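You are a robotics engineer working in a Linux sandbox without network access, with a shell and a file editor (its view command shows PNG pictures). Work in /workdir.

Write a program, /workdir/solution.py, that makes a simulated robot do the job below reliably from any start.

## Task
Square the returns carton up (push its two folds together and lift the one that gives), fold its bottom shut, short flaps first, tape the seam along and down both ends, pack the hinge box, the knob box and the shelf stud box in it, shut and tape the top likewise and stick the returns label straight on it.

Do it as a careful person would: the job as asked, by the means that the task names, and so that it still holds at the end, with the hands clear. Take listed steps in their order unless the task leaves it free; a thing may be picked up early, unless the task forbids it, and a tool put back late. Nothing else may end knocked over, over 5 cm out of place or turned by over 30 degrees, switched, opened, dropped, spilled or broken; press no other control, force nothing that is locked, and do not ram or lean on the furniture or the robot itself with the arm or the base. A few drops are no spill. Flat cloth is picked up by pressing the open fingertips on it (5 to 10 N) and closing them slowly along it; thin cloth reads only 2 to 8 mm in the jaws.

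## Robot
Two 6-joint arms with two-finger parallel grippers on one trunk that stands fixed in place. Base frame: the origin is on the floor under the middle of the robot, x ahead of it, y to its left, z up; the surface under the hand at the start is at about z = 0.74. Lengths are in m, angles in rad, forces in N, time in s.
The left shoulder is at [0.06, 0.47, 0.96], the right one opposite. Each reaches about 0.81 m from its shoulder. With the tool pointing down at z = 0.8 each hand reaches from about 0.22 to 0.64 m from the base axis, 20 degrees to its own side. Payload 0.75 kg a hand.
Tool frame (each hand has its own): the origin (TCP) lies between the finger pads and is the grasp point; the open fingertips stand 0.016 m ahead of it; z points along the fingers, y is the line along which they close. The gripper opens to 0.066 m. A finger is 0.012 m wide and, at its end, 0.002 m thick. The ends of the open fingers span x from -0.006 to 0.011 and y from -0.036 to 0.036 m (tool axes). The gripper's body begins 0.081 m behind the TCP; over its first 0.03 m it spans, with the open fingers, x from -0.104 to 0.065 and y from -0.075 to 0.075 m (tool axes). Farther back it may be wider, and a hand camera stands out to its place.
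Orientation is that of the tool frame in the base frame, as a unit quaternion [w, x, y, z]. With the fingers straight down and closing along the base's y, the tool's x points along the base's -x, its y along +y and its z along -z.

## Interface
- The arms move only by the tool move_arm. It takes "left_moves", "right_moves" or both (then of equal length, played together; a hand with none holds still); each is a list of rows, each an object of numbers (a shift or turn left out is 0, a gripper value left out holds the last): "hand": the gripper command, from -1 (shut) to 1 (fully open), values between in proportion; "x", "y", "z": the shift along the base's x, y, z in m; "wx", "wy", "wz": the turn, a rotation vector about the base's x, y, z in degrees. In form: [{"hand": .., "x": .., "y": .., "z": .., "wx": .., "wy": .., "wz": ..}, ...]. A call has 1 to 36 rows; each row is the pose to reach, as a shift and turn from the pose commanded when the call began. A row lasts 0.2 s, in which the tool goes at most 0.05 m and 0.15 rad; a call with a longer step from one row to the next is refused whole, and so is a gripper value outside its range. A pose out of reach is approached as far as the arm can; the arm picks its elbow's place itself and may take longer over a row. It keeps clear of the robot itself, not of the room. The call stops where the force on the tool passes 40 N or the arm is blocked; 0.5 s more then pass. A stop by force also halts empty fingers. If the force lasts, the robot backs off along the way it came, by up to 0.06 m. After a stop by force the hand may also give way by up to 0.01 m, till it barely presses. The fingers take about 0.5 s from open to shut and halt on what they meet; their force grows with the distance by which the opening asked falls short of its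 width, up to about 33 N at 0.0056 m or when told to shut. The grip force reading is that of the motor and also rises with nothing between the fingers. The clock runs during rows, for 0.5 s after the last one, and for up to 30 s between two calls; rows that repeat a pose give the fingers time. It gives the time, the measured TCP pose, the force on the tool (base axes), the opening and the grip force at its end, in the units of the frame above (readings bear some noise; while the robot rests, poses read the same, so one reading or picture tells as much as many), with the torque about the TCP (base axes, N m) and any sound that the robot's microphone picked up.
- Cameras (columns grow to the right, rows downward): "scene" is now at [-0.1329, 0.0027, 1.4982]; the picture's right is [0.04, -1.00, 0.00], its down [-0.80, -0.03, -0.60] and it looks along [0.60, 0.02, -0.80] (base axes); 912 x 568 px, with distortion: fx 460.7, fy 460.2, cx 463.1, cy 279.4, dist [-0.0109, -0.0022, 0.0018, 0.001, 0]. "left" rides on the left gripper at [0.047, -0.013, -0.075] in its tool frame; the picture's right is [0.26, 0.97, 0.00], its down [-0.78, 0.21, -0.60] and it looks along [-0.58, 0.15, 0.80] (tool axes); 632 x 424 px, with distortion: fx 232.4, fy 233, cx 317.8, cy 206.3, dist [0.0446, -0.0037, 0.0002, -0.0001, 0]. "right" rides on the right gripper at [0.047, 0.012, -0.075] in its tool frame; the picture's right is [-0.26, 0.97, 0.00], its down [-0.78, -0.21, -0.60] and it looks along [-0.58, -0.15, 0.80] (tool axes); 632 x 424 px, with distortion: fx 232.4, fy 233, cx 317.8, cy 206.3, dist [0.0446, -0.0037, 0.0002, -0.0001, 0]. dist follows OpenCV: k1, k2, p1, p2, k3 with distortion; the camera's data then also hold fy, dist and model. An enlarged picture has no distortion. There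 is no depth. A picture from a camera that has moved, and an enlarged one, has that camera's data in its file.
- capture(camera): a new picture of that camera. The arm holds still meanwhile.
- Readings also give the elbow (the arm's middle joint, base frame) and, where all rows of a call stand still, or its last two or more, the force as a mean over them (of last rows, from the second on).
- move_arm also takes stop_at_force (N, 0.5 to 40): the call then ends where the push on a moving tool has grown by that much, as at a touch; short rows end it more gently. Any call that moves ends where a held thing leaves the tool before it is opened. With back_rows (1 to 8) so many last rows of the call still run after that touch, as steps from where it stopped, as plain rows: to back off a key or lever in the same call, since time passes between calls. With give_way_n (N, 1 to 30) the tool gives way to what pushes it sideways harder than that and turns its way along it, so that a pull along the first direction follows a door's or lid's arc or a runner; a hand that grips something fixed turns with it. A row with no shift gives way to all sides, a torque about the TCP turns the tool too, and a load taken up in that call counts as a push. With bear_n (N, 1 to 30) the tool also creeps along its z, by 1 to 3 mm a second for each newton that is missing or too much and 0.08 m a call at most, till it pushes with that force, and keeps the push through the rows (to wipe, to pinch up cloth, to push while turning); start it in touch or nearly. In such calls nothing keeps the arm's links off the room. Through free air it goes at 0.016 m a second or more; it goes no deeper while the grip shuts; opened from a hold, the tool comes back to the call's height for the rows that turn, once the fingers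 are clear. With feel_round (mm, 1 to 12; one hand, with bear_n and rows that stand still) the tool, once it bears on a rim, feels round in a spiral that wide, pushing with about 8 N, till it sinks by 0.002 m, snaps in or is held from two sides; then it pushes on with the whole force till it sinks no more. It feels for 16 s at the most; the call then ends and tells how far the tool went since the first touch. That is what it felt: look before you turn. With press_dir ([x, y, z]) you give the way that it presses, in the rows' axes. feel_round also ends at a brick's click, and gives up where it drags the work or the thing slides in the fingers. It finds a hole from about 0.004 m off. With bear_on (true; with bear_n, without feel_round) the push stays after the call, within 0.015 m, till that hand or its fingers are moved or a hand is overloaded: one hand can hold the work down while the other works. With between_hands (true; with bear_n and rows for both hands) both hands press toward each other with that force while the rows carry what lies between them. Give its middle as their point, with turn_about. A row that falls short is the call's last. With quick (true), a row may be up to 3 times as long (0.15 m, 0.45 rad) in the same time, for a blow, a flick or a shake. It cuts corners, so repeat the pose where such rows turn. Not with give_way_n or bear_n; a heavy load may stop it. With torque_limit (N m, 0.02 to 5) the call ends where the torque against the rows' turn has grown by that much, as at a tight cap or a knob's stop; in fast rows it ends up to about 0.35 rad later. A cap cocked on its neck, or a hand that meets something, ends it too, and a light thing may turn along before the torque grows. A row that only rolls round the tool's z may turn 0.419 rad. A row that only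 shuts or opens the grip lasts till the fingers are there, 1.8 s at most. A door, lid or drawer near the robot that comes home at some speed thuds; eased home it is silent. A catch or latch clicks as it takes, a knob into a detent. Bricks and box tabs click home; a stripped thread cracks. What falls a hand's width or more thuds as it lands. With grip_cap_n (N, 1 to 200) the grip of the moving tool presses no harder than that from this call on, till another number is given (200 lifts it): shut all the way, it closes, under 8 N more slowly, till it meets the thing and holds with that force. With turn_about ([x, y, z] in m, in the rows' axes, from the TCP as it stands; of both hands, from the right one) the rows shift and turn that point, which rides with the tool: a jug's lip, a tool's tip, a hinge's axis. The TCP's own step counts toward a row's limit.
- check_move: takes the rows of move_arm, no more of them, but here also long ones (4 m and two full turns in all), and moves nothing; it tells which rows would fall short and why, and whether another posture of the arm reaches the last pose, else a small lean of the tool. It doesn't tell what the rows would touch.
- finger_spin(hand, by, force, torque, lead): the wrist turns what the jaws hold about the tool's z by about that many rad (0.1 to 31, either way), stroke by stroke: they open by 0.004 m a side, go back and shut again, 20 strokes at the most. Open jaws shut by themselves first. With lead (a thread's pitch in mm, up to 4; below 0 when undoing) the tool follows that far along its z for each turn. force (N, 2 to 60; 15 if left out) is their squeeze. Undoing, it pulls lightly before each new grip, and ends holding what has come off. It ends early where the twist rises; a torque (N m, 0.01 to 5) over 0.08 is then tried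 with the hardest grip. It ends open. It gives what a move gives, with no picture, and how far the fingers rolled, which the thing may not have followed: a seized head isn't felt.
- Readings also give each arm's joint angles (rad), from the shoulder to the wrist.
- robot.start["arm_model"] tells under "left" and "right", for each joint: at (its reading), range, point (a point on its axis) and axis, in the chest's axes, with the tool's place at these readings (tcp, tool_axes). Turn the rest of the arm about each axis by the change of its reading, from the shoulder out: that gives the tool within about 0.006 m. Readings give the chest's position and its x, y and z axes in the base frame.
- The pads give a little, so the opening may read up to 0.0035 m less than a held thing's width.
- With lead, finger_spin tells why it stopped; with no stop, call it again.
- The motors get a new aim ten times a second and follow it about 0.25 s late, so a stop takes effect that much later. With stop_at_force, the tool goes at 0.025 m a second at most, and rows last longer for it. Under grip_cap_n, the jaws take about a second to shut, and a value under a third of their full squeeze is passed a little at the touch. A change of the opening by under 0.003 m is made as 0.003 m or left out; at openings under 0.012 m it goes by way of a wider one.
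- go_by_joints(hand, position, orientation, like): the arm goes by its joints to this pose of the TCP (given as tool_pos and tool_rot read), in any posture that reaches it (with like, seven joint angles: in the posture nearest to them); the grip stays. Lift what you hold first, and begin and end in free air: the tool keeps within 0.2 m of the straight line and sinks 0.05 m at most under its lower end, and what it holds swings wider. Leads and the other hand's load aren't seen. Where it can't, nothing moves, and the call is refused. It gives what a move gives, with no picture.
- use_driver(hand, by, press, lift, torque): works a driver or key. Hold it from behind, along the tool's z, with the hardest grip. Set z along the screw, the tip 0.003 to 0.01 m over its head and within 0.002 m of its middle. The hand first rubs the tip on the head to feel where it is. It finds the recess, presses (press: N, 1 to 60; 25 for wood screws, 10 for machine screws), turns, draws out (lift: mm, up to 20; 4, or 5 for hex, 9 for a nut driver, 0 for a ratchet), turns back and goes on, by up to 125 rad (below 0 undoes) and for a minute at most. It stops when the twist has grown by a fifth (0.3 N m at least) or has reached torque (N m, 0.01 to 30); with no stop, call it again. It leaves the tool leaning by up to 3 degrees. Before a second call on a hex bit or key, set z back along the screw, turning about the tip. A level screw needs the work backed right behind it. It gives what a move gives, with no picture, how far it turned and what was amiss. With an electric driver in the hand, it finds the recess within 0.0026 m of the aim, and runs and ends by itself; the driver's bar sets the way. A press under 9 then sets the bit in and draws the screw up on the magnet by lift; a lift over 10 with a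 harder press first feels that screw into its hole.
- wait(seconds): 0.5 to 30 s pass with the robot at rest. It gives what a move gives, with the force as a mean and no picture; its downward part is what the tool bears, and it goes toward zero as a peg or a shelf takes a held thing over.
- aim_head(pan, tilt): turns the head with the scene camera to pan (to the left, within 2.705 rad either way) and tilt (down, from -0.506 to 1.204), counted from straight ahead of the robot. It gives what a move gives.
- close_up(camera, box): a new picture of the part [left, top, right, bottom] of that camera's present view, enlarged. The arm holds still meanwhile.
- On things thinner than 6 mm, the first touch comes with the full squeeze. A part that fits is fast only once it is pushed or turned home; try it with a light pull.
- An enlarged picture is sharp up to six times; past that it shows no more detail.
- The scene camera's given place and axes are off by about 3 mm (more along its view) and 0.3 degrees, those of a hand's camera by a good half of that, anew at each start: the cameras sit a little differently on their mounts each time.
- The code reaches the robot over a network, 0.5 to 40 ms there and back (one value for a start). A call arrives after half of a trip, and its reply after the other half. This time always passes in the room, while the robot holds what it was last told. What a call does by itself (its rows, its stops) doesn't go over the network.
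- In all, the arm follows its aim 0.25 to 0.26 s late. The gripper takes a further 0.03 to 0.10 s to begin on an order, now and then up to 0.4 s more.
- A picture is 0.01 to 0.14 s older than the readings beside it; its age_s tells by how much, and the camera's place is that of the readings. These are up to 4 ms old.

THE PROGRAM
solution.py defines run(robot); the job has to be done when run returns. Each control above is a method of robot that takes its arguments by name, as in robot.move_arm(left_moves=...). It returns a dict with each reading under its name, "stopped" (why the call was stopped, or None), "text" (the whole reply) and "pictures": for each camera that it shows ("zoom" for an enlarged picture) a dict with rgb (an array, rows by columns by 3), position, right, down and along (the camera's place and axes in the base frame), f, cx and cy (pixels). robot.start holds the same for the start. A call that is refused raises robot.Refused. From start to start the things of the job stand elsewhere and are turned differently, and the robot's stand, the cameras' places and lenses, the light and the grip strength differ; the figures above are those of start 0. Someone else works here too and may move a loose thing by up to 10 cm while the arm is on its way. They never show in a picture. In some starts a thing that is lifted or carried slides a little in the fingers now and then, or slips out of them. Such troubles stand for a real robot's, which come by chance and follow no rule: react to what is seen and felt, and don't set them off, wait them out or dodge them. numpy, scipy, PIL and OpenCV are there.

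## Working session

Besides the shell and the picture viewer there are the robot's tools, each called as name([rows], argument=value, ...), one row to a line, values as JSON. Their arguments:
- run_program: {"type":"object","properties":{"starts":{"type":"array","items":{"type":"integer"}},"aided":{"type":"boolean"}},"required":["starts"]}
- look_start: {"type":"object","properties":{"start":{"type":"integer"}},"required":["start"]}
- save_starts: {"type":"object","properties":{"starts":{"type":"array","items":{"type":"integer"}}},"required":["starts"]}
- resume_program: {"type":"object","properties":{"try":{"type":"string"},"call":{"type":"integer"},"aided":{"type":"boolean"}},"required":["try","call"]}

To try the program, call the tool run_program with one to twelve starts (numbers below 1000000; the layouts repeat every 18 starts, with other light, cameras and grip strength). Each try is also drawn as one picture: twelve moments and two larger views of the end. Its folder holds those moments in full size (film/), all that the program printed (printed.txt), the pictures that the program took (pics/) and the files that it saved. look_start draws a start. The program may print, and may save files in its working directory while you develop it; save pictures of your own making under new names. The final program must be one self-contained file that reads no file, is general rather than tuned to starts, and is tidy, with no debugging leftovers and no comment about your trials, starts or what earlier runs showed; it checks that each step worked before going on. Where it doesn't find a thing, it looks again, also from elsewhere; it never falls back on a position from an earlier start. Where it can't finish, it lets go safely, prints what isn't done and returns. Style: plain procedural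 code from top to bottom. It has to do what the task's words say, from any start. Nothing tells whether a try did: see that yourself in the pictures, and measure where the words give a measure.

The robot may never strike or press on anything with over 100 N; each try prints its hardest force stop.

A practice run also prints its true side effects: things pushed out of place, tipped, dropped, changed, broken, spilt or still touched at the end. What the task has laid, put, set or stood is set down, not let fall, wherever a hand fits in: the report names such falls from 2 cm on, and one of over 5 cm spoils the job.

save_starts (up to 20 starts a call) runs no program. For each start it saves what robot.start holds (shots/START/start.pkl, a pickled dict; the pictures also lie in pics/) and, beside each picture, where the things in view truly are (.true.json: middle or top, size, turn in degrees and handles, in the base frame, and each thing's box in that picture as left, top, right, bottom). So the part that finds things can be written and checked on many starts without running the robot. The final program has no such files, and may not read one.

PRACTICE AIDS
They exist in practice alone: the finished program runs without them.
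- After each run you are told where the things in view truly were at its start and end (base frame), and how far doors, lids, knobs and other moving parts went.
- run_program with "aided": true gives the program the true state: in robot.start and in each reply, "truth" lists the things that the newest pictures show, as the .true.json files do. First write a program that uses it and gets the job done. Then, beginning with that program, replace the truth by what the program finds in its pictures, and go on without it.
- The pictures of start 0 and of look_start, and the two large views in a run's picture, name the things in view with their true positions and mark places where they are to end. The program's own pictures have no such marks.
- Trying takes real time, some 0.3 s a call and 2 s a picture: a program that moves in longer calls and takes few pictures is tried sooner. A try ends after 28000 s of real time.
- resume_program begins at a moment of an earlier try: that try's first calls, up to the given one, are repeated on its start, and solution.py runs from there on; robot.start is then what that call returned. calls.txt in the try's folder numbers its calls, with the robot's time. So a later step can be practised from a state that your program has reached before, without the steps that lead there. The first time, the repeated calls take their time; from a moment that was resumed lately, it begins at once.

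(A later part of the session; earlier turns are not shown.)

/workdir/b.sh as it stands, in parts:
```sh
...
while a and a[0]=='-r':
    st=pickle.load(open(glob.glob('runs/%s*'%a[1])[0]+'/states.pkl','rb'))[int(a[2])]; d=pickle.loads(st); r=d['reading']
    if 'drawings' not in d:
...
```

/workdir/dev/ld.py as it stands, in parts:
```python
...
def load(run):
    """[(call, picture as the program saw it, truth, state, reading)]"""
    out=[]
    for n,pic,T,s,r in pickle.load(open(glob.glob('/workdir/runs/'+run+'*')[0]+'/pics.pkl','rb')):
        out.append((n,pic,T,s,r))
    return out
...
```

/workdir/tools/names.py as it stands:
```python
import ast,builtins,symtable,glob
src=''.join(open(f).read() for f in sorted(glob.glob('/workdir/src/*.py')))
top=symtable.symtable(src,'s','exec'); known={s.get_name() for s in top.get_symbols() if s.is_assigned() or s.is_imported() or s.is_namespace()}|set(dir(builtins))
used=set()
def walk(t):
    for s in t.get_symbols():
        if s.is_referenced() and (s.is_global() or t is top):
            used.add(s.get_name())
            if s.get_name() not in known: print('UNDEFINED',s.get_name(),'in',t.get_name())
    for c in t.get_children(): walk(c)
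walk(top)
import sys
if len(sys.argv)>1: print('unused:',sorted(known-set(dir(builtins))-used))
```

run_program(starts=[0,1,4,7,9,12], aided=true)

```text
start 0: the program ran to its end; ended at 612 s after 497 calls; force stops 1, the hardest at 40 N; side effects: none; picture: runs/127_start0/film.png
truly, at the start (base frame, m): returns carton middle [0.375, -0.132, 0.742], turned -90.0 degrees; hinge box middle [0.338, 0.208, 0.759], turned -56.0 degrees; returns carton inside top [0.331, -0.133, 0.818], turned -90.0 degrees; knob box middle [0.325, 0.058, 0.759], turned 24.0 degrees; shelf stud box middle [0.531, 0.038, 0.754], turned 117.0 degrees; returns label middle [0.523, 0.204, 0.815], turned -117.0 degrees; returns carton left wall middle [0.375, -0.097, 0.748], turned to 2.0 degrees (shut 90.0, open 0.0); returns carton left bottom flap middle [0.29, -0.098, 0.748], turned to 0.0 degrees (shut 90.0, open 0.0); returns carton front bottom flap middle [0.287, -0.133, 0.742], turned to 0.0 degrees (shut 90.0, open 0.0); label feeder middle [0.546, 0.193, 0.777], turned -117.0 degrees; returns carton left top flap middle [0.46, -0.097, 0.748], turned to 0.0 degrees (shut 90.0, open 0.0); returns carton front top flap middle [0.464, -0.132, 0.742], turned to 0.0 degrees (shut 90.0, open 0.0); returns carton back wall middle [0.376, -0.282, 0.751], turned to 178.0 degrees (shut 90.0, open 0.0); returns carton back bottom flap middle [0.288, -0.283, 0.751], turned to 0.0 degrees (shut 90.0, open 0.0); returns carton back top flap middle [0.465, -0.282, 0.751], turned to 0.0 degrees (shut 90.0, open 0.0)
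truly, at the end (base frame, m): returns carton middle [0.269, -0.219, 0.866], turned -59.0 degrees; hinge box middle [0.338, 0.208, 0.759], turned -56.0 degrees; knob box middle [0.322, 0.44, 0.759], turned -148.0 degrees; shelf stud box middle [0.551, 0.442, 0.754], turned 25.0 degrees; returns label middle [0.523, 0.204, 0.815], turned -117.0 degrees; blue tape gun middle [0.503, -0.54, 0.769], turned 10.0 degrees; returns carton right bottom flap middle [0.371, -0.241, 0.912], turned to 91.4 degrees (shut 90.0, open 0.0); returns carton front bottom flap middle [0.289, -0.207, 0.947], turned to 38.4 degrees (shut 90.0, open 0.0); returns carton right top flap middle [0.392, -0.274, 0.781], turned to -1.2 degrees (shut 90.0, open 0.0)
truly, parts that move: returns carton left wall turns from 90 (shut) to 0 (open) degrees: 2 at the start, 2 to 135 on the way, 91.7 at the end; returns carton left bottom flap turns from 90 (shut) to 0 (open) degrees: 0 at the start, -8.2 to 152 on the way, 92.3 at the end; returns carton front bottom flap turns from 90 (shut) to 0 (open) degrees: 0 at the start, -0.4 to 88.3 on the way, 38.4 at the end; returns carton left top flap turns from 90 (shut) to 0 (open) degrees: 0 at the start, -1.4 to 0 on the way, -1 at the end; returns carton front top flap turns from 90 (shut) to 0 (open) degrees: 0 at the start, 0 to 18.8 on the way, 7.6 at the end; returns carton back wall turns from 90 (shut) to 0 (open) degrees: 178 at the start, 45 to 178 on the way, 88.3 at the end; returns carton back bottom flap turns from 90 (shut) to 0 (open) degrees: 0 at the start, -8.9 to 90.6 on the way, 53.5 at the end; returns carton back top flap turns from 90 (shut) to 0 (open) degrees: 0 at the start, -3.5 to 5.9 on the way, 0.2 at the end
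Trying again, because the tape does not take
   STOP #376 stopped in row 1 (right hand): the force on the tool passed its limit at 40 N (the readings are from after the stop); the commanded pose 
Trying again, because I cannot find the carton
Stopped, because I cannot find the carton. Not done: taping its bottom, packing the boxes, folding its top shut, taping its top, labelling it.

start 1: the program ran to its end; ended at 1371 s after 1163 calls; force stops 1, the hardest at 40 N; side effects: none; picture: runs/127_start1/film.png
truly, at the start (base frame, m): returns carton middle [0.434, -0.083, 0.742], turned -79.0 degrees; hinge box middle [0.262, 0.247, 0.759], turned 177.0 degrees; returns carton inside top [0.39, -0.092, 0.818], turned -79.0 degrees; knob box middle [0.282, 0.078, 0.759], turned 100.0 degrees; shelf stud box middle [0.428, 0.098, 0.754], turned -31.0 degrees; returns label middle [0.401, 0.24, 0.815], turned -64.0 degrees; returns carton left bottom flap middle [0.344, -0.065, 0.748], turned to 0.0 degrees (shut 90.0, open 0.0); returns carton front bottom flap middle [0.347, -0.1, 0.742], turned to 0.0 degrees (shut 90.0, open 0.0); returns carton left wall middle [0.427, -0.049, 0.748], turned to 2.0 degrees (shut 90.0, open 0.0); returns carton back bottom flap middle [0.375, -0.247, 0.751], turned to 0.0 degrees (shut 90.0, open 0.0); label feeder middle [0.424, 0.252, 0.777], turned -64.0 degrees; returns carton back wall middle [0.462, -0.23, 0.751], turned to 178.0 degrees (shut 90.0, open 0.0); returns carton left top flap middle [0.511, -0.032, 0.748], turned to 0.0 degrees (shut 90.0, open 0.0); returns carton front top flap middle [0.521, -0.066, 0.742], turned to 0.0 degrees (shut 90.0, open 0.0); returns carton back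 top flap middle [0.55, -0.213, 0.751], turned to 0.0 degrees (shut 90.0, open 0.0); leaflet middle [0.72, -0.114, 0.873], turned -78.0 degrees
truly, at the end (base frame, m): returns carton middle [0.383, -0.111, 0.792], turned 161.0 degrees; knob box middle [0.404, -0.042, 0.801], turned 72.0 degrees; returns label middle [0.401, 0.24, 0.815], turned -64.0 degrees; blue tape gun middle [0.497, -0.54, 0.769], turned 18.0 degrees
truly, parts that move: returns carton left bottom flap turns from 90 (shut) to 0 (open) degrees: 0 at the start, -5.5 to 150.5 on the way, 89.7 at the end; returns carton front bottom flap turns from 90 (shut) to 0 (open) degrees: 0 at the start, -0.3 to 90.4 on the way, 90 at the end; returns carton left wall turns from 90 (shut) to 0 (open) degrees: 2 at the start, 2 to 135 on the way, 90.2 at the end; returns carton back bottom flap turns from 90 (shut) to 0 (open) degrees: 0 at the start, -10.8 to 90.4 on the way, 90 at the end; returns carton back wall turns from 90 (shut) to 0 (open) degrees: 178 at the start, 45 to 178 on the way, 89.8 at the end; returns carton left top flap turns from 90 (shut) to 0 (open) degrees: 0 at the start, -1.4 to 156.6 on the way, 94.8 at the end; returns carton front top flap turns from 90 (shut) to 0 (open) degrees: 0 at the start, -118.6 to 90.4 on the way, 90.1 at the end; returns carton back top flap turns from 90 (shut) to 0 (open) degrees: 0 at the start, -107.4 to 90.4 on the way, 90.2 at the end
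   STOP #1150 stopped in row 11 (left hand): the force on the tool passed its limit at 40 N (the readings are from after the stop); the commanded pose
Stopped, because the label is not in the hand. Not done: labelling it.

start 4: the program ran to its end; ended at 619 s after 514 calls; force stops 1, the hardest at 51 N; side effects: none; picture: runs/127_start4/film.png
truly, at the start (base frame, m): hinge box middle [0.503, 0.21, 0.759], turned -86.0 degrees; returns carton inside top [0.389, -0.153, 0.818], turned -91.0 degrees; knob box middle [0.385, 0.104, 0.759], turned 10.0 degrees; shelf stud box middle [0.616, 0.061, 0.754], turned -178.0 degrees; returns label middle [0.605, 0.189, 0.815], turned -106.0 degrees; returns carton left bottom flap middle [0.349, -0.117, 0.748], turned to 0.0 degrees (shut 90.0, open 0.0); returns carton front bottom flap middle [0.345, -0.152, 0.742], turned to 0.0 degrees (shut 90.0, open 0.0); returns carton left wall middle [0.434, -0.118, 0.748], turned to 2.0 degrees (shut 90.0, open 0.0); returns carton back bottom flap middle [0.343, -0.302, 0.751], turned to 0.0 degrees (shut 90.0, open 0.0); returns carton left top flap middle [0.519, -0.12, 0.748], turned to 0.0 degrees (shut 90.0, open 0.0); returns carton front top flap middle [0.523, -0.155, 0.742], turned to 0.0 degrees (shut 90.0, open 0.0); returns carton back wall middle [0.432, -0.303, 0.751], turned to 178.0 degrees (shut 90.0, open 0.0); returns carton back top flap middle [0.52, -0.305, 0.751], turned to 0.0 degrees (shut 90.0, open 0.0)
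truly, at the end (base frame, m): returns carton middle [0.447, -0.377, 0.853], turned -13.0 degrees; hinge box middle [0.519, 0.437, 0.759], turned -94.0 degrees; knob box middle [0.395, 0.44, 0.759], turned -150.0 degrees; shelf stud box middle [0.495, 0.283, 0.754], turned -121.0 degrees; returns label middle [0.605, 0.189, 0.815], turned -106.0 degrees; returns carton front bottom flap middle [0.452, -0.461, 0.854], turned to 37.7 degrees (shut 90.0, open 0.0); returns carton left wall middle [0.521, -0.394, 0.965], turned to 89.6 degrees (shut 90.0, open 0.0); blue tape gun middle [0.523, -0.566, 0.786], turned -16.0 degrees; returns carton back bottom flap middle [0.569, -0.496, 0.854], turned to 12.6 degrees (shut 90.0, open 0.0); returns carton right bottom flap middle [0.512, -0.44, 0.78], turned to 90.2 degrees (shut 90.0, open 0.0); returns carton left top flap middle [0.541, -0.312, 0.966], turned to -0.7 degrees (shut 90.0, open 0.0); returns carton back wall middle [0.597, -0.412, 0.854], turned to 90.4 degrees (shut 90.0, open 0.0); returns carton front top flap middle [0.468, -0.291, 0.853], turned to 1.4 degrees (shut 90.0, open 0.0)
truly, parts that move: returns carton left bottom flap turns from 90 (shut) to 0 (open) degrees: 0 at the start, -9.7 to 149.1 on the way, 88.9 at the end; returns carton front bottom flap turns from 90 (shut) to 0 (open) degrees: 0 at the start, 0 to 76.1 on the way, 37.7 at the end; returns carton left wall turns from 90 (shut) to 0 (open) degrees: 2 at the start, 2 to 135 on the way, 89.6 at the end; returns carton back bottom flap turns from 90 (shut) to 0 (open) degrees: 0 at the start, -8.6 to 32.7 on the way, 12.6 at the end; returns carton left top flap turns from 90 (shut) to 0 (open) degrees: 0 at the start, -1.5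 to 0 on the way, -0.7 at the end; returns carton front top flap turns from 90 (shut) to 0 (open) degrees: 0 at the start, -0.5 to 11.4 on the way, 1.4 at the end; returns carton back wall turns from 90 (shut) to 0 (open) degrees: 178 at the start, 45 to 178 on the way, 90.4 at the end; returns carton back top flap turns from 90 (shut) to 0 (open) degrees: 0 at the start, -0.9 to 5.4 on the way, 0.4 at the end
Trying again, because the roller has not met the lid
Trying again, because the roller has not met the lid
Stopped, because the roller has not met the lid. Not done: taping its bottom, packing the boxes, folding its top shut, taping its top, labelling it.
   STOP #502 stopped in row 7 (right hand): the force on the tool passed its limit at 51 N (the readings are from after the stop); the commanded pose

start 7: the program ran to its end; ended at 651 s after 514 calls; force stops 0; side effects: none; picture: runs/127_start7/film.png
truly, at the start (base frame, m): returns carton middle [0.456, -0.183, 0.742], turned -58.0 degrees; hinge box middle [0.47, 0.157, 0.759], turned 29.0 degrees; returns carton inside top [0.419, -0.207, 0.818], turned -58.0 degrees; knob box middle [0.495, 0.004, 0.759], turned 178.0 degrees; shelf stud box middle [0.642, -0.072, 0.754], turned 24.0 degrees; returns label middle [0.66, 0.116, 0.815], turned -66.0 degrees; returns carton front bottom flap middle [0.381, -0.231, 0.742], turned to 0.0 degrees (shut 90.0, open 0.0); returns carton left bottom flap middle [0.366, -0.199, 0.748], turned to 0.0 degrees (shut 90.0, open 0.0); returns carton left wall middle [0.438, -0.154, 0.748], turned to 2.0 degrees (shut 90.0, open 0.0); returns carton back bottom flap middle [0.461, -0.358, 0.751], turned to 0.0 degrees (shut 90.0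, open 0.0); returns carton back wall middle [0.536, -0.31, 0.751], turned to 178.0 degrees (shut 90.0, open 0.0); returns carton left top flap middle [0.51, -0.108, 0.748], turned to 0.0 degrees (shut 90.0, open 0.0); returns carton front top flap middle [0.532, -0.136, 0.742], turned to 0.0 degrees (shut 90.0, open 0.0); returns carton back top flap middle [0.611, -0.263, 0.751], turned to 0.0 degrees (shut 90.0, open 0.0); label feeder middle [0.684, 0.127, 0.777], turned -66.0 degrees
truly, at the end (base frame, m): returns carton middle [0.443, -0.32, 0.866], turned -58.0 degrees; hinge box middle [0.476, 0.381, 0.759], turned -150.0 degrees; knob box middle [0.522, 0.282, 0.759], turned 32.0 degrees; shelf stud box middle [0.383, 0.289, 0.754], turned 70.0 degrees; returns label middle [0.66, 0.116, 0.815], turned -66.0 degrees; returns carton front bottom flap middle [0.463, -0.307, 0.947], turned to 38.1 degrees (shut 90.0, open 0.0); returns carton right bottom flap middle [0.55, -0.343, 0.915], turned to 87.6 degrees (shut 90.0, open 0.0); blue tape gun middle [0.568, -0.602, 0.769], turned -7.0 degrees; returns carton right wall middle [0.569, -0.376, 0.866], turned to 87.5 degrees (shut 90.0, open 0.0); returns carton front top flap middle [0.444, -0.319, 0.778], turned to 1.3 degrees (shut 90.0, open 0.0)
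truly, parts that move: returns carton front bottom flap turns from 90 (shut) to 0 (open) degrees: 0 at the start, -0.1 to 78.9 on the way, 38.1 at the end; returns carton left bottom flap turns from 90 (shut) to 0 (open) degrees: 0 at the start, -8.7 to 151.3 on the way, 91.4 at the end; returns carton left wall turns from 90 (shut) to 0 (open) degrees: 2 at the start, 2 to 135 on the way, 87.5 at the end; returns carton back bottom flap turns from 90 (shut) to 0 (open) degrees: 0 at the start, -8.7 to 32.6 on the way, 11.4 at the end; returns carton back wall turns from 90 (shut) to 0 (open) degrees: 178 at the start, 45 to 178 on the way, 92.5 at the end; returns carton left top flap turns from 90 (shut) to 0 (open) degrees: 0 at the start, -1.5 to 0 on the way, -1.2 at the end; returns carton front top flap turns from 90 (shut) to 0 (open) degrees: 0 at the start, 0 to 4 on the way, 1.3 at the end; returns carton back top flap turns from 90 (shut) to 0 (open) degrees: 0 at the start, -0.4 to 4.3 on the way, 0.6 at the end
   MOVED #98 knob box [-33.   4.   0.] 1 hand 0.04
Trying again, because the roller has not met the lid
Trying again, because the roller has not met the lid
Stopped, because I cannot find the carton. Not done: taping its bottom, packing the boxes, folding its top shut, taping its top, labelling it.

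start 9: the program ran to its end; ended at 324 s after 236 calls; force stops 2, the hardest at 40 N; side effects: none; picture: runs/127_start9/film.png
truly, at the start (base frame, m): returns carton middle [0.306, -0.247, 0.742], turned -90.0 degrees; hinge box middle [0.245, 0.158, 0.759], turned -104.0 degrees; returns carton inside top [0.262, -0.247, 0.818], turned -90.0 degrees; knob box middle [0.239, -0.03, 0.759], turned 106.0 degrees; shelf stud box middle [0.402, -0.079, 0.754], turned -24.0 degrees; returns label middle [0.365, 0.119, 0.815], turned -54.0 degrees; label feeder middle [0.386, 0.134, 0.777], turned -54.0 degrees; returns carton back top flap middle [0.395, -0.397, 0.751], turned to 0.0 degrees (shut 90.0, open 0.0); leaflet middle [0.609, -0.269, 0.873], turned -92.0 degrees; returns carton back wall middle [0.306, -0.397, 0.751], turned to 178.0 degrees (shut 90.0, open 0.0); returns carton front top flap middle [0.395, -0.247, 0.742], turned to 0.0 degrees (shut 90.0, open 0.0); returns carton left top flap middle [0.391, -0.212, 0.748], turned to 0.0 degrees (shut 90.0, open 0.0); returns carton back bottom flap middle [0.217, -0.397, 0.751], turned to 0.0 degrees (shut 90.0, open 0.0); returns carton left wall middle [0.307, -0.212, 0.748], turned to 2.0 degrees (shut 90.0, open 0.0); returns carton left bottom flap middle [0.222, -0.212, 0.748], turned to 0.0 degrees (shut 90.0, open 0.0); returns carton front bottom flap middle [0.218, -0.247, 0.742], turned to 0.0 degrees (shut 90.0, open 0.0)
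truly, at the end (base frame, m): hinge box middle [0.293, 0.336, 0.759], turned -113.0 degrees; returns carton inside top [0.262, -0.247, 0.818], turned -90.0 degrees; knob box middle [0.53, 0.337, 0.759], turned 86.0 degrees; shelf stud box middle [0.413, 0.34, 0.754], turned -149.0 degrees; returns label middle [0.365, 0.119, 0.815], turned -54.0 degrees; blue tape gun middle [0.356, -0.66, 0.769], turned -11.0 degrees; returns carton right wall middle [0.306, -0.432, 0.744], turned to 2.0 degrees (shut 90.0, open 0.0); returns carton right top flap middle [0.391, -0.432, 0.744], turned to -0.0 degrees (shut 90.0, open 0.0); returns carton back wall middle [0.306, -0.397, 0.751], turned to 178.0 degrees (shut 90.0, open 0.0); returns carton back bottom flap middle [0.217, -0.397, 0.751], turned to 0.0 degrees (shut 90.0, open 0.0); returns carton back top flap middle [0.395, -0.397, 0.751], turned to 0.0 degrees (shut 90.0, open 0.0)
truly, parts that move: returns carton back top flap turns from 90 (shut) to 0 (open) degrees: 0 at the start, 0 to 0 on the way, 0 at the end; returns carton back wall turns from 90 (shut) to 0 (open) degrees: 178 at the start, 178 to 178 on the way, 178 at the end; returns carton front top flap turns from 90 (shut) to 0 (open) degrees: 0 at the start, 0 to 0 on the way, 0 at the end; returns carton left top flap turns from 90 (shut) to 0 (open) degrees: 0 at the start, 0 to 0 on the way, 0 at the end; returns carton back bottom flap turns from 90 (shut) to 0 (open) degrees: 0 at the start, 0 to 0 on the way, 0 at the end; returns carton left wall turns from 90 (shut) to 0 (open) degrees: 2 at the start, 2 to 2 on the way, 2 at the end; returns carton left bottom flap turns from 90 (shut) to 0 (open) degrees: 0 at the start, 0 to 0 on the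 way, 0 at the end; returns carton front bottom flap turns from 90 (shut) to 0 (open) degrees: 0 at the start, 0 to 0 on the way, 0 at the end
   STOP #146 stopped in row 1 (left hand): the force on the tool passed its limit at 40 N (the readings are from after the stop); the commanded pose i
Trying again, because the fingers have missed the knob box
   STOP #164 stopped in row 1 (left hand): the force on the tool passed its limit at 40 N (the readings are from after the stop); the commanded pose i
Trying again, because the fingers have missed the knob box
Trying again, because an arm falls short
Trying again, because an arm falls short
Stopped, because an arm falls short. Not done: squaring the carton up, folding its bottom shut, taping its bottom, packing the boxes, folding its top

start 12: the program ran to its end; ended at 474 s after 463 calls; force stops 0; side effects: none; picture: runs/127_start12/film.png
truly, at the start (base frame, m): hinge box middle [0.503, -0.082, 0.759], turned -149.0 degrees; returns carton inside top [0.468, -0.253, 0.818], turned -110.0 degrees; knob box middle [0.487, 0.038, 0.759], turned 85.0 degrees; shelf stud box middle [0.358, -0.124, 0.754], turned -162.0 degrees; returns label middle [0.578, 0.049, 0.815], turned -80.0 degrees; returns carton back bottom flap middle [0.376, -0.379, 0.751], turned to 0.0 degrees (shut 90.0, open 0.0); returns carton back wall middle [0.459, -0.409, 0.751], turned to 178.0 degrees (shut 90.0, open 0.0); returns carton right bottom flap middle [0.368, -0.414, 0.744], turned to -0.0 degrees (shut 90.0, open 0.0); returns carton front bottom flap middle [0.426, -0.238, 0.742], turned to 0.0 degrees (shut 90.0, open 0.0); returns carton left bottom flap middle [0.441, -0.206, 0.748], turned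 to 0.0 degrees (shut 90.0, open 0.0); returns carton back top flap middle [0.543, -0.439, 0.751], turned to 0.0 degrees (shut 90.0, open 0.0); returns carton left wall middle [0.521, -0.235, 0.748], turned to 2.0 degrees (shut 90.0, open 0.0); returns carton front top flap middle [0.593, -0.298, 0.742], turned to 0.0 degrees (shut 90.0, open 0.0); returns carton left top flap middle [0.601, -0.263, 0.748], turned to 0.0 degrees (shut 90.0, open 0.0); label feeder middle [0.604, 0.053, 0.777], turned -80.0 degrees; blue tape gun middle [0.494, -0.665, 0.769], turned 3.0 degrees
truly, at the end (base frame, m): hinge box middle [0.453, 0.217, 0.759], turned 29.0 degrees; returns carton inside top [0.449, -0.187, 0.818], turned -106.0 degrees; knob box middle [0.436, 0.34, 0.759], turned 30.0 degrees; shelf stud box middle [0.335, 0.259, 0.754], turned 36.0 degrees; returns label middle [0.578, 0.048, 0.815], turned -80.0 degrees; blue tape gun middle [0.494, -0.665, 0.769], turned 3.0 degrees; returns carton right bottom flap middle [0.359, -0.354, 0.744], turned to -0.0 degrees (shut 90.0, open 0.0); returns carton right wall middle [0.441, -0.378, 0.744], turned to 2.0 degrees (shut 90.0, open 0.0); returns carton back bottom flap middle [0.365, -0.319, 0.751], turned to 0.0 degrees (shut 90.0, open 0.0); returns carton back wall middle [0.45, -0.344, 0.751], turned to 178.0 degrees (shut 90.0, open 0.0); returns carton right top flap middle [0.523, -0.401, 0.744], turned to -0.0 degrees (shut 90.0, open 0.0); returns carton back top flap middle [0.536, -0.368, 0.751], turned to 0.0 degrees (shut 90.0, open 0.0)
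truly, parts that move: returns carton back bottom flap turns from 90 (shut) to 0 (open) degrees: 0 at the start, 0 to 0 on the way, 0 at the end; returns carton back wall turns from 90 (shut) to 0 (open) degrees: 178 at the start, 178 to 178 on the way, 178 at the end; returns carton right bottom flap turns from 90 (shut) to 0 (open) degrees: -0 at the start, -0 to -0 on the way, -0 at the end; returns carton front bottom flap turns from 90 (shut) to 0 (open) degrees: 0 at the start, 0 to 0 on the way, 0 at the end; returns carton left bottom flap turns from 90 (shut) to 0 (open) degrees: 0 at the start, 0 to 0 on the way, 0 at the end; returns carton back top flap turns from 90 (shut) to 0 (open) degrees: 0 at the start, 0 to 0 on the way, 0 at the end; returns carton left wall turns from 90 (shut) to 0 (open) degrees: 2 at the start, 2 to 2 on the way, 2 at the end; returns carton front top flap turns from 90 (shut) to 0 (open) degrees: 0 at the start, 0 to 0 on the way, 0 at the end
   MOVED #72 knob box [-35.   5.   0.] 0 hand 0.05
   STOP #88 stopped in row 5 (left hand): the held thing left the tool; the commanded pose is now the measured one
Trying again, because an arm was stopped on its way
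   MOVED #120 shelf stud box [-10.  19.   0.] 0 hand 0.06
   MOVED #121 shelf stud box [-21.  43.   0.] 1 hand 0.06
Trying again, because the shelf stud box is not under the hand
Trying again, because an arm falls short
Trying again, because an arm falls short
Stopped, because an arm falls short. Not done: squaring the carton up, folding its bottom shut, taping its bottom, packing the boxes, folding its top
```

```bash
cd /workdir && cat s.sh; grep -n "MARK\|raised\|Trying\|carton #" runs/127_start4/log.txt | cut -c1-170 | sed -n 1,45p
```

```text
#!/bin/bash
# s.sh run... : short log
cd /workdir; for r in "$@"; do for d in runs/${r}*; do echo "== $d"; grep -vE '^    #|^  File|^    [~^]|^    [a-z_]*[( ]|^   (choose|sight|gun|took|calibration|label)|^      box|^   C\[' $d/log.txt | grep -vE "${SKIP:-^$}" | sed 's/  */ /g; s/ real=[0-9]*//; s/ t\[[^]]*\]//; s/\. / /g; s/\.\]/]/g; s/\[ /[/g; s/^ carton/ c/' | cut -c1-${W:-110} | tail -${N:-60}; done; done
6:   carton #15 [ 0.438 -0.235] -90.7 [] m0.93   
7:   carton #16 [ 0.438 -0.235] -90.6 [] m0.93   
14:   carton #55 [ 0.428 -0.234] -90.7 [] m0.94   
15:   carton #56 [ 0.428 -0.234] -90.8 [] m0.94   
16:MARK 56 get_bearings t=55 real=81  
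21:MARK 81 shift_box t=90 real=117  
26:MARK 105 shift_box t=120 real=151  
31:MARK 130 shift_box t=149 real=184  
32:   carton #131 [ 0.428 -0.233] -90.7 [] m0.94   
34:MARK 145 drag_flat t=165 real=201 O[ 0.415 -0.192  0.746] y-87.7 t[ 1.  0. -0.] th2.0 
35:   carton #146 [ 0.411 -0.19 ] -86.4 [] m0.94 err [-4.  2.] 1.3  th2.0 
36:MARK 159 drag_flat t=175 real=213 O[ 0.417 -0.188  0.746] y-86.0 t[ 1.   0.1 -0. ] th2.0 
37:   carton #160 [ 0.413 -0.189] -85.0 [] m0.94 err [-4. -2.] 1.0  th2.0 
38:MARK 178 drag_flat t=189 real=230 O[ 0.419 -0.183  0.746] y-86.0 t[ 1.   0.1 -0. ] th2.0 
39:   carton #179 [ 0.415 -0.189] -85.4 [] m0.93 err [-4. -6.] 0.6  th2.0 
40:MARK 196 drag_flat t=202 real=247 O[ 0.421 -0.177  0.746] y-85.4 t[ 1.   0.1 -0. ] th2.0 
41:   carton #197 [ 0.417 -0.183] -85.2 [] m0.93 err [-4. -6.] 0.3  th2.0 
42:MARK 214 drag_flat t=215 real=265 O[ 0.419 -0.175  0.746] y-87.1 t[ 1.  0. -0.] th2.0 
43:   carton #215 [ 0.414 -0.18 ] -87.2 [] m0.94 err [-5. -5.] -0.0  th2.0 
44:   carton #246 [ 0.418 -0.167] -88.1 [49.] m0.97 err [ -5. -23.] -0.9  th43.4 
45:MARK 246 push_folds t=266 real=334 O[ 0.423 -0.143  0.795] y-87.1 t[ 1.  0. -0.] th43.4 
46:   carton #248 [ 0.418 -0.166] -87.5 [49.] m0.97 err [ -5. -23.] -0.3  th43.4 
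48:MARK 257 stand_up t=292 real=361  
49:   carton #258 [ 0.4   -0.162] -79.6 [43. -1.  1.  0.  1.] m0.99 err [-0. -3.] 0.4  th41.3 
51:   carton #272 [ 0.408 -0.051] -90.0 [93. -0. -1.  1. -2.] m0.97   
52:MARK 272 make_square t=331 real=419  
53:   carton #273 [ 0.408 -0.052] -89.6 [93.  2. -1. -0. -1.] m0.97   
54:MARK 279 lay_short_flaps t=348 real=440 O[ 0.407 -0.053  0.866] y-91.0 t[-0. -0. -1.] th88.3 lb=71 rb=60 
55:   carton #280 [ 0.408 -0.053] -92.3 [ 3.  1. 71. 70.] m0.98 err [ 1. -0.] -1.3  th88.3 lb=71 rb=60 
58:MARK 280 arrange t=348 real=442 O[ 0.407 -0.053  0.866] y-91.0 t[-0. -0. -1.] th88.3 lb=71 rb=60 
59:   carton #281 [ 0.407 -0.053] -92.3 [ 4.  1. 70. 71.] m0.98 err [-0. -0.] -1.3  th88.3 lb=71 rb=60 
60:MARK 288 sink_short_flaps t=380 real=485 O[ 0.405 -0.054  0.866] y-91.0 t[-0. -0. -1.] th88.3 lb=91 rb=92 
61:   carton #289 [ 0.405 -0.053] -91.8 [ 2.  2. 91. 92.] m0.98 err [0. 0.] -0.8  th88.3 lb=91 rb=92 
65:   carton #302 [ 0.421 -0.049] -22.0 [ 1. -1. 88. 90.] m0.94 err [-2.  0.] 1.0  th87.4 lb=91 rb=92 
66:MARK 302 arrange t=396 real=506 O[ 0.423 -0.049  0.866] y-23.0 t[-0. -0. -1.] th87.4 lb=91 rb=92 
67:   carton #303 [ 0.422 -0.049] -22.0 [ 1. -0. 87. 92.] m0.95 err [-1. -0.] 1.0  th87.4 lb=91 rb=92 
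68:   raised flap False  th88.8 bb=14 fb=41 lb=90 rb=92 
69:   carton #333 [ 0.426 -0.177] -18.6 [] m0.95 err [-3. -1.] -0.6  th88.8 bb=14 fb=41 lb=90 rb=92 
70:MARK 333 fold_long t=423 real=549 O[ 0.429 -0.176  0.866] y-18.0 t[-0. -0. -1.] th88.8 bb=14 fb=41 lb=90 rb=92 
71:   carton #334 [ 0.427 -0.177] -18.5 [] m0.95 err [-3. -1.] -0.5  th88.8 bb=14 fb=41 lb=90 rb=92 
76:MARK 345 take_gun t=440 real=570 O[ 0.429 -0.176  0.866] y-18.0 t[-0. -0. -1.] th88.8 bb=14 fb=41 lb=90 
97:Trying again, because the roller has not met the lid
100:MARK 379 put_gun_back t=480 real=628 O[ 0.436 -0.191  0.866] y-17.0 t[-0. -0. -1.] th87.4 bb=14 fb=42 lb=90 rb=92 
101:   carton #382 [ 0.435 -0.192] -16.6 [] m0.96 err [-1. -1.] 0.4  th87.4 bb=14 fb=42 lb=90 rb=92 
106:MARK 393 take_gun t=497 real=651 O[ 0.436 -0.191  0.866] y-17.0 t[-0. -0. -1.] th87.4 bb=14 fb=42 lb=90 rb=92 
```

```bash
cd /workdir && for s in 0 1 7; do echo == $s; grep -n "MARK\|raised\|Trying\|carton #" runs/127_start$s/log.txt | grep -B3 -A1 "raised" | cut -c1-150; done; ./b.sh -r 127_start4 302 'V["verbose"]=2; V["keep"]=1; fold_long()'
```

```text
== 0
51:   carton #197 [ 0.364 -0.069] -21.7 [ 1. -0. 77. 95.] m0.96 err [-2. -3.] 0.3  th87.4 lb=92 rb=91 
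52:MARK 197 arrange t=310 real=404 O[ 0.366 -0.066  0.866] y-22.0 t[-0. -0. -1.] th87.4 lb=92 rb=91 
53:   carton #198 [ 0.364 -0.068] -22.0 [ 0.  0. 78. 91.] m0.96 err [-2. -2.] -0.0  th87.4 lb=92 rb=91 
54:   raised flap False  th88.1 bb=90 fb=32 ft=19 lb=92 rb=94 
55:   carton #228 [ 0.35  -0.138] -32.6 [] m0.91 err [-1. -0.] 1.4  th88.1 bb=90 fb=30 ft=19 lb=92 rb=94 
== 1
53:   carton #222 [ 0.371 -0.08 ] -20.3 [-1.  2. 80. 91.] m0.96 err [ 4. -2.] -0.3  th87.4 lb=91 rb=92 
54:MARK 222 arrange t=356 real=469 O[ 0.367 -0.078  0.866] y-20.0 t[-0. -0. -1.] th87.4 lb=91 rb=92 
55:   carton #223 [ 0.372 -0.079] -20.5 [-1.  2. 80. 90.] m0.96 err [ 4. -1.] -0.5  th87.4 lb=91 rb=92 
56:   raised flap False  th92.4 bb=78 fb=90 lb=91 rb=92 
57:   carton #253 [ 0.373 -0.061] -19.1 [] m0.94 err [ 3. -1.] -0.1  th92.4 bb=78 fb=90 lb=91 rb=92 
--
285:   carton #723 [ 0.372 -0.041] 4.3 [-62. -56.   3.   3.] m0.95 err [ 3. -1.] -0.7  th90.3 bt=-59 fb=90 ft=-66 lb=90 
286:MARK 746 fold_short t=933 real=1283 O[ 0.361 -0.041  0.792] y-176.0 t[-0. -0.  1.] th90.2 bb=90 bt=-59 fb=90 ft=-66 lb=90 lt=95 rt=84 
287:   carton #747 [ 0.363 -0.044] 2.6 [-58. -58.  86.  91.] m0.96 err [ 2. -3.] -1.4  th90.2 bb=90 bt=-59 fb=90 ft=-66 lb=90 lt=95 rt=84 
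288:   raised flap False  th90.2 bb=90 bt=84 fb=90 ft=90 lb=90 lt=95 rt=90 
289:   carton #779 [ 0.36  -0.043] 3.2 [] m0.93 err [ 1. -2.] -0.8  th90.2 bb=90 bt=84 fb=90 ft=90 lb=90 lt=95 rt=90 
== 7
66:   carton #290 [ 0.482 -0.05 ] -21.9 [ 1.  0. 90. 92.] m0.97 err [ 7. -4.] 0.1  th87.4 lb=92 rb=87 
67:MARK 290 arrange t=411 real=503 O[ 0.475 -0.046  0.866] y-22.0 t[-0. -0. -1.] th87.4 lb=92 rb=87 
68:   carton #291 [ 0.483 -0.05 ] -21.8 [ 1.  1. 90. 90.] m0.97 err [ 8. -4.] 0.2  th87.4 lb=92 rb=87 
69:   raised flap False  th91.2 bb=11 fb=41 lb=92 rb=88 
70:   carton #321 [ 0.493 -0.172] -17.6 [] m0.89 err [13. -2.] -6.6  th91.2 bb=11 fb=41 lb=92 rb=88 
built
```

resume_program(try="127_start4", call=302, aided=true)

```text
start 4: the program ran to its end; ended at 424 s after 32 calls; force stops 0; side effects: rt carton front bottom is still touched; rt carton back bottom is still touched; picture: runs/128_start4/film.png
truly, at the start (base frame, m): hinge box middle [0.503, 0.21, 0.759], turned -86.0 degrees; returns carton inside top [0.389, -0.153, 0.818], turned -91.0 degrees; knob box middle [0.385, 0.104, 0.759], turned 10.0 degrees; shelf stud box middle [0.616, 0.061, 0.754], turned -178.0 degrees; returns label middle [0.605, 0.189, 0.815], turned -106.0 degrees; returns carton left bottom flap middle [0.349, -0.117, 0.748], turned to 0.0 degrees (shut 90.0, open 0.0); returns carton front bottom flap middle [0.345, -0.152, 0.742], turned to 0.0 degrees (shut 90.0, open 0.0); returns carton left wall middle [0.434, -0.118, 0.748], turned to 2.0 degrees (shut 90.0, open 0.0); returns carton back bottom flap middle [0.343, -0.302, 0.751], turned to 0.0 degrees (shut 90.0, open 0.0); returns carton left top flap middle [0.519, -0.12, 0.748],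 turned to 0.0 degrees (shut 90.0, open 0.0); returns carton front top flap middle [0.523, -0.155, 0.742], turned to 0.0 degrees (shut 90.0, open 0.0); returns carton back wall middle [0.432, -0.303, 0.751], turned to 178.0 degrees (shut 90.0, open 0.0); returns carton back top flap middle [0.52, -0.305, 0.751], turned to 0.0 degrees (shut 90.0, open 0.0)
truly, at the end (base frame, m): returns carton middle [0.402, -0.154, 0.866], turned -27.0 degrees; hinge box middle [0.519, 0.437, 0.759], turned -94.0 degrees; returns carton inside top [0.437, -0.086, 0.911], turned -27.0 degrees; knob box middle [0.395, 0.44, 0.759], turned -150.0 degrees; shelf stud box middle [0.495, 0.283, 0.754], turned -121.0 degrees; returns label middle [0.605, 0.189, 0.815], turned -106.0 degrees; returns carton left bottom flap middle [0.372, -0.053, 0.909], turned to 95.9 degrees (shut 90.0, open 0.0); returns carton left wall middle [0.338, -0.035, 0.866], turned to 89.5 degrees (shut 90.0, open 0.0); returns carton front bottom flap middle [0.42, -0.12, 0.917], turned to 90.7 degrees (shut 90.0, open 0.0); returns carton back bottom flap middle [0.456, -0.052, 0.918], turned to 88.2 degrees (shut 90.0, open 0.0); returns carton back wall middle [0.474, -0.018, 0.866], turned to 90.5 degrees (shut 90.0, open 0.0); returns carton right bottom flap middle [0.504, -0.12, 0.91], turned to 95.0 degrees (shut 90.0, open 0.0); returns carton left top flap middle [0.338, -0.035, 0.782], turned to -1.3 degrees (shut 90.0, open 0.0); returns carton front top flap middle [0.403, -0.154, 0.778], turned to 1.0 degrees (shut 90.0, open 0.0); returns carton right top flap middle [0.538, -0.138, 0.782], turned to -1.2 degrees (shut 90.0, open 0.0); label feeder middle [0.63, 0.182, 0.777], turned -106.0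 degrees
truly, parts that move: returns carton left bottom flap turns from 90 (shut) to 0 (open) degrees: 0 at the start, -9.7 to 149.1 on the way, 95.9 at the end; returns carton front bottom flap turns from 90 (shut) to 0 (open) degrees: 0 at the start, 0 to 90.7 on the way, 90.7 at the end; returns carton left wall turns from 90 (shut) to 0 (open) degrees: 2 at the start, 2 to 135 on the way, 89.5 at the end; returns carton back bottom flap turns from 90 (shut) to 0 (open) degrees: 0 at the start, -8.6 to 88.2 on the way, 88.2 at the end; returns carton left top flap turns from 90 (shut) to 0 (open) degrees: 0 at the start, -1.5 to 0 on the way, -1.3 at the end; returns carton front top flap turns from 90 (shut) to 0 (open) degrees: 0 at the start, -1.6 to 8.5 on the way, 1 at the end; returns carton back wall turns from 90 (shut) to 0 (open) degrees: 178 at the start, 45 to 178 on the way, 90.5 at the end; returns carton back top flap turns from 90 (shut) to 0 (open) degrees: 0 at the start, -1.3 to 6.1 on the way, 0.7 at the end
```

```bash
cd /workdir && sed 's/  */ /g; s/\[ /[/g' runs/128_start4/log.txt | cut -c1-210
```

```text
 carton #303 [0.421 -0.049] -21.9 [1. 0. 87. 91.] m0.96 err [-2. 0.] 1.1 th87.4 lb=91 rb=92 
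 C[2 1 0] -1 th87.4 lb=91 rb=92 #305 l[0.45 0.094 0.963] lag[-2 -6 5] F[-5 3 1] o66 r[0.347 -0.172 0.967] lag[1 2 -7] F[1 0 1] o66
 C[2 1 0] -1 th87.4 lb=91 rb=92 #306 l[0.451 0.093 0.965] lag[-1 -6 6] F[-3 2 -1] o66 r[0.346 -0.172 0.966] lag[2 2 -7] F[0 -1 1] o66
 C[2 1 0] -1 th87.4 lb=91 rb=92 #308 l[0.434 0.048 0.984] lag[-2 -5 6] F[-5 3 0] o66 r[0.362 -0.129 0.978] lag[3 4 0] F[-2 -2 0] o66
 C[1 1 1] -1 th87.4 lb=91 rb=92 #309 l[0.433 0.046 0.985] lag[-3 -7 5] F[-3 4 -1] o66 r[0.365 -0.124 0.981] lag[3 4 1] F[-3 -3 0] o66
 C[2 3 1] -1 th87.4 fb=3 lb=91 rb=92 #310 l[0.435 0.045 0.985] lag[-7 -11 5] F[-4 4 0] o66 r[0.366 -0.121 0.984] lag[2 5 0] F[-2 -4 0] o66
 C[2 3 1] -1 th87.4 bb=6 fb=8 lb=91 rb=92 #311 l[0.436 0.04 0.985] lag[-13 -13 3] F[2 2 1] o66 r[0.368 -0.117 0.983] lag[2 6 0] F[-3 -6 0] o66
 C[2 3 0] -1 th87.4 bb=9 fb=12 lb=91 rb=92 #312 l[0.434 0.038 0.979] lag[-18 -17 7] F[5 2 1] o66 r[0.371 -0.113 0.983] lag[1 8 0] F[-5 -8 0] o66
 C[2 3 0] -1 th87.4 bb=13 fb=17 lb=91 rb=92 #313 l[0.433 0.034 0.978] lag[-23 -21 9] F[7 4 1] o66 r[0.372 -0.108 0.98 ] lag[0 8 1] F[-3 -8 2] o66
 C[2 0 0] -1 th87.4 bb=15 fb=24 ft=4 lb=91 rb=92 #314 l[0.43 0.03 0.974] lag[-27 -24 13] F[8 4 2] o66 r[0.372 -0.104 0.98 ] lag[0 8 -1] F[-5 -8 2] o66
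 C[1 -3 0] -0 th87.4 bb=22 fb=30 ft=5 lb=91 rb=92 #315 l[0.423 0.023 0.976] lag[-26 -23 13] F[5 5 2] o66 r[0.373 -0.101 0.977] lag[0 8 0] F[-4 -7 2] o66
 C[2 -5 0] -1 th87.4 bb=25 fb=36 ft=5 lb=91 rb=92 #316 l[0.421 0.019 0.975] lag[-26 -24 12] F[5 6 0] o66 r[0.375 -0.097 0.974] lag[0 8 1] F[-5 -9 2] o66
 C[1 -2 1] -0 th87.4 bb=29 fb=40 lb=91 rb=92 #317 l[0.42 0.017 0.975] lag[-27 -26 11] F[3 8 0] o66 r[0.377 -0.094 0.972] lag[0 9 2] F[-5 -10 2] o66
 C[1 -5 2] -0 th87.5 bb=31 fb=47 lb=91 rb=92 #318 l[0.418 0.012 0.977] lag[-26 -26 7] F[-1 10 1] o66 r[0.379 -0.088 0.973] lag[-1 8 1] F[-4 -8 2] o66
 C[1 -8 2] -0 th87.4 bb=35 fb=53 ft=5 lb=91 rb=92 #319 l[0.416 0.006 0.973] lag[-25 -25 6] F[-1 12 2] o66 r[0.38 -0.085 0.971] lag[-1 8 1] F[-5 -8 2] o66
 C[2 -12 0] -0 th87.4 bb=37 fb=56 ft=6 lb=91 rb=92 #320 l[0.414 0.003 0.97 ] lag[-24 -24 5] F[-2 10 3] o66 r[0.381 -0.082 0.97 ] lag[-1 8 -1] F[-4 -8 2] o66
 C[1 -15 0] -0 th87.4 bb=38 fb=61 ft=8 lb=91 rb=92 #321 l[0.413 -0.001 0.97 ] lag[-24 -22 2] F[-2 10 4] o66 r[0.382 -0.079 0.967] lag[-1 8 -1] F[-4 -7 2] o66
 C[2 -17 0] -0 th87.4 bb=42 fb=64 ft=8 lb=91 rb=92 #322 l[0.411 -0.005 0.967] lag[-22 -21 0] F[-1 8 5] o66 r[0.383 -0.076 0.964] lag[-1 7 -1] F[-4 -7 4] o66
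 C[1 -18 0] 1 th87.4 bb=46 fb=68 ft=8 lb=91 rb=92 #323 l[0.41 -0.008 0.965] lag[-21 -18 -3] F[0 8 6] o66 r[0.384 -0.073 0.961] lag[-1 7 0] F[-3 -6 4] o66
 C[1 -18 0] 1 th87.4 bb=52 fb=70 ft=8 lb=91 rb=92 #324 l[0.409 -0.01 0.962] lag[-20 -16 -5] F[0 7 8] o66 r[0.385 -0.072 0.959] lag[0 8 0] F[-3 -6 3] o66
 C[2 -21 0] 1 th87.4 bb=58 fb=69 ft=8 lb=91 rb=92 #325 l[0.406 -0.016 0.959] lag[-16 -11 -8] F[1 4 7] o66 r[0.386 -0.066 0.957] lag[0 5 -2] F[-3 -3 4] o66
 C[2 -20 0] 1 th87.4 bb=62 fb=71 ft=8 lb=91 rb=92 #326 l[0.406 -0.017 0.956] lag[-14 -9 -13] F[0 7 11] o66 r[0.387 -0.064 0.953] lag[0 5 -5] F[-4 -9 5] o66
 C[1 -16 0] 1 th87.4 bb=63 fb=72 ft=5 lb=91 rb=92 #327 l[0.408 -0.013 0.955] lag[-15 -11 -27] F[-3 17 22] o66 r[0.389 -0.06 0.952] lag[0 1 -17] F[-9 -14 14] o66
 C[1 -16 0] 1 th87.4 bb=64 fb=72 ft=5 lb=91 rb=92 #328 l[0.408 -0.013 0.955] lag[-15 -12 -44] F[-6 23 28] o66 r[0.389 -0.059 0.951] lag[-1 -3 -31] F[-8 -15 20] o66
 C[27 -7 0] 2 th87.5 bb=78 bt=6 fb=90 lb=91 rb=92 #329 l[0.361 -0.029 0.951] lag[-11 -6 -14] F[-2 6 11] o33 r[0.415 -0.065 0.932] lag[19 -16 -12] F[-10 -2 9] o65
 C[32 -9 0] 2 th87.5 bb=78 bt=4 fb=90 lb=96 rb=92 #330 l[0.365 -0.033 0.95 ] lag[-15 -2 -48] F[-2 13 27] o34 r[0.419 -0.069 0.931] lag[15 -12 -11] F[-10 -8 10] o64
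 C[29 -29 0] -5 th89.5 bb=88 fb=91 lb=96 rb=95 #331 l[0.352 -0.043 0.935] lag[-1 9 -32] F[0 0 20] o33 r[0.391 -0.179 0.977] lag[2 -4 3] F[4 2 -1] o66
 raised flap False th89.5 bb=88 fb=91 lb=96 rb=95 
 carton #333 [0.437 -0.087] -26.4 [] m0.96 err [-1. -1.] 0.6 th89.5 bb=88 fb=91 lb=96 rb=95 
MARK 333 fold_long t=424 real=35 O[0.437 -0.086 0.866] y-27.0 t[-0. -0. -1.] th89.5 bb=88 fb=91 lb=96 rb=95 
```

```bash
cd /workdir && cat dev/ld.py; cat > dev/pv.py <<'P'
import sys,pickle,glob,cv2,numpy as np
# pv.py cols width run:n run:n ...  -> m.png
cols,w=int(sys.argv[1]),int(sys.argv[2]); ims=[]; cache={}
for a in sys.argv[3:]:
    run,ns=a.split(':')
    if run not in cache: cache[run]=pickle.load(open(glob.glob('runs/%s*'%run)[0]+'/pics.pkl','rb'))
    for n in ns.split(','):
        it=min(cache[run],key=lambda p:abs(p[0]-int(n)))
        im=cv2.imdecode(it[1]['rgb'],1)[...,::-1]; im=cv2.resize(im,(w,int(w*im.shape[0]/im.shape[1])),interpolation=cv2.INTER_AREA).copy()
        cv2.putText(im,'%s #%d'%(run,it[0]),(4,14),0,0.45,(0,0,255),1); ims.append(im)
h=max(i.shape[0] for i in ims); ims=[np.pad(i,((0,h-i.shape[0]),(0,0),(0,0))) for i in ims]
while len(ims)%cols: ims.append(ims[0]*0)
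cv2.imwrite('m.png',np.vstack([np.hstack(ims[i:i+cols]) for i in range(0,len(ims),cols)]))
P
python3 dev/pv.py 2 560 127_start4:332 127_start0:227 127_start1/:252 127_start7:320
```

```text
import pickle,sys,re,glob
exec(''.join(open(f).read() for f in sorted(glob.glob('/workdir/src/*.py'))))
np.set_printoptions(precision=3,suppress=True,linewidth=190)
def load(run):
    """[(call, picture as the program saw it, truth, state, reading)]"""
    out=[]
    for n,pic,T,s,r in pickle.load(open(glob.glob('/workdir/runs/'+run+'*')[0]+'/pics.pkl','rb')):
        out.append((n,pic,T,s,r))
    return out
def ready(item):
    n,pic,T,s,r=item; S.update({'eye offsets':np.zeros(6),'joint offsets':{h:np.zeros(6) for h in HANDS}}); S.update(s); S['reading']=r
    p=dict(pic,rgb=cv2.imdecode(pic['rgb'],1)); cam='scene'
    if p['rgb'].shape[0]==424 and p['f']<300: cam=min(HANDS,key=lambda h:np.linalg.norm(vec(*r[h+'_tool_pos'])-p['position']))
    p=true_view(p,cam)
    if 'dist' not in p: p.update(rgb=cv2.resize(p['rgb'],None,fx=.5,fy=.5,interpolation=cv2.INTER_AREA),f=p['f']/2,cx=p['cx']/2-.25,cy=p['cy']/2-.25)
    w=s.get(cam+' wood')
    if w is None: w=wood_colour(p,at_height(measured(cam)[0],TABLE)+np.stack(np.meshgrid(*[np.arange(-.15,.15,0.005)]*2,0),-1)[:,:,0])
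    return sort_colours(p,w)
def pic(run,n): 
    it=[i for i in load(run) if i[0]==n][0]; return ready(it),it[2]Traceback (most recent call last):
  File "/workdir/dev/pv.py", line 6, in <module>
    if run not in cache: cache[run]=pickle.load(open(glob.glob('runs/%s*'%run)[0]+'/pics.pkl','rb'))
                                                ~~~~^^^^^^^^^^^^^^^^^^^^^^^^^^^^^^^^^^^^^^^^^^^^^^^
NotADirectoryError: [Errno 20] Not a directory: 'runs/127_start1/log.txt/pics.pkl'
```

View /workdir/m.png

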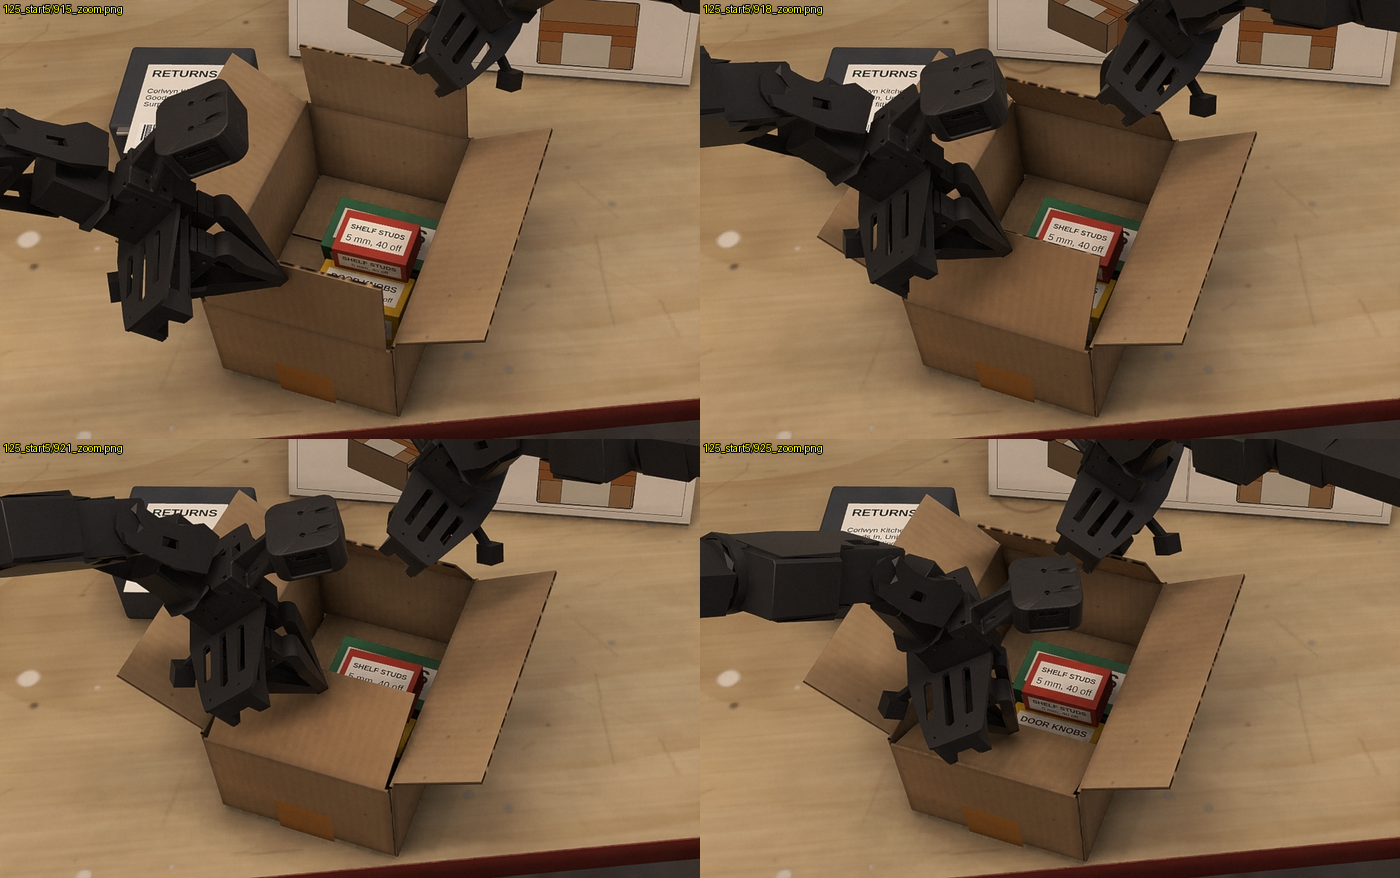

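```bash
cd /workdir && sed -i "s#glob.glob('runs/%s\*'%run)\[0\]#sorted(glob.glob('runs/%s*'%run))[0]#" dev/pv.py && sed -i "s#glob.glob('/workdir/runs/'+run+'\*')\[0\]#sorted(glob.glob('/workdir/runs/'+run+'*'))[0]#" dev/ld.py && sed -i "s#glob.glob('runs/%s\*'%a\[1\])\[0\]#sorted(glob.glob('runs/%s*'%a[1]))[0]#" b.sh && python3 dev/pv.py 2 560 127_start4:332 127_start0:227 127_start1:252 127_start7:320
```

```text
(no output)
```

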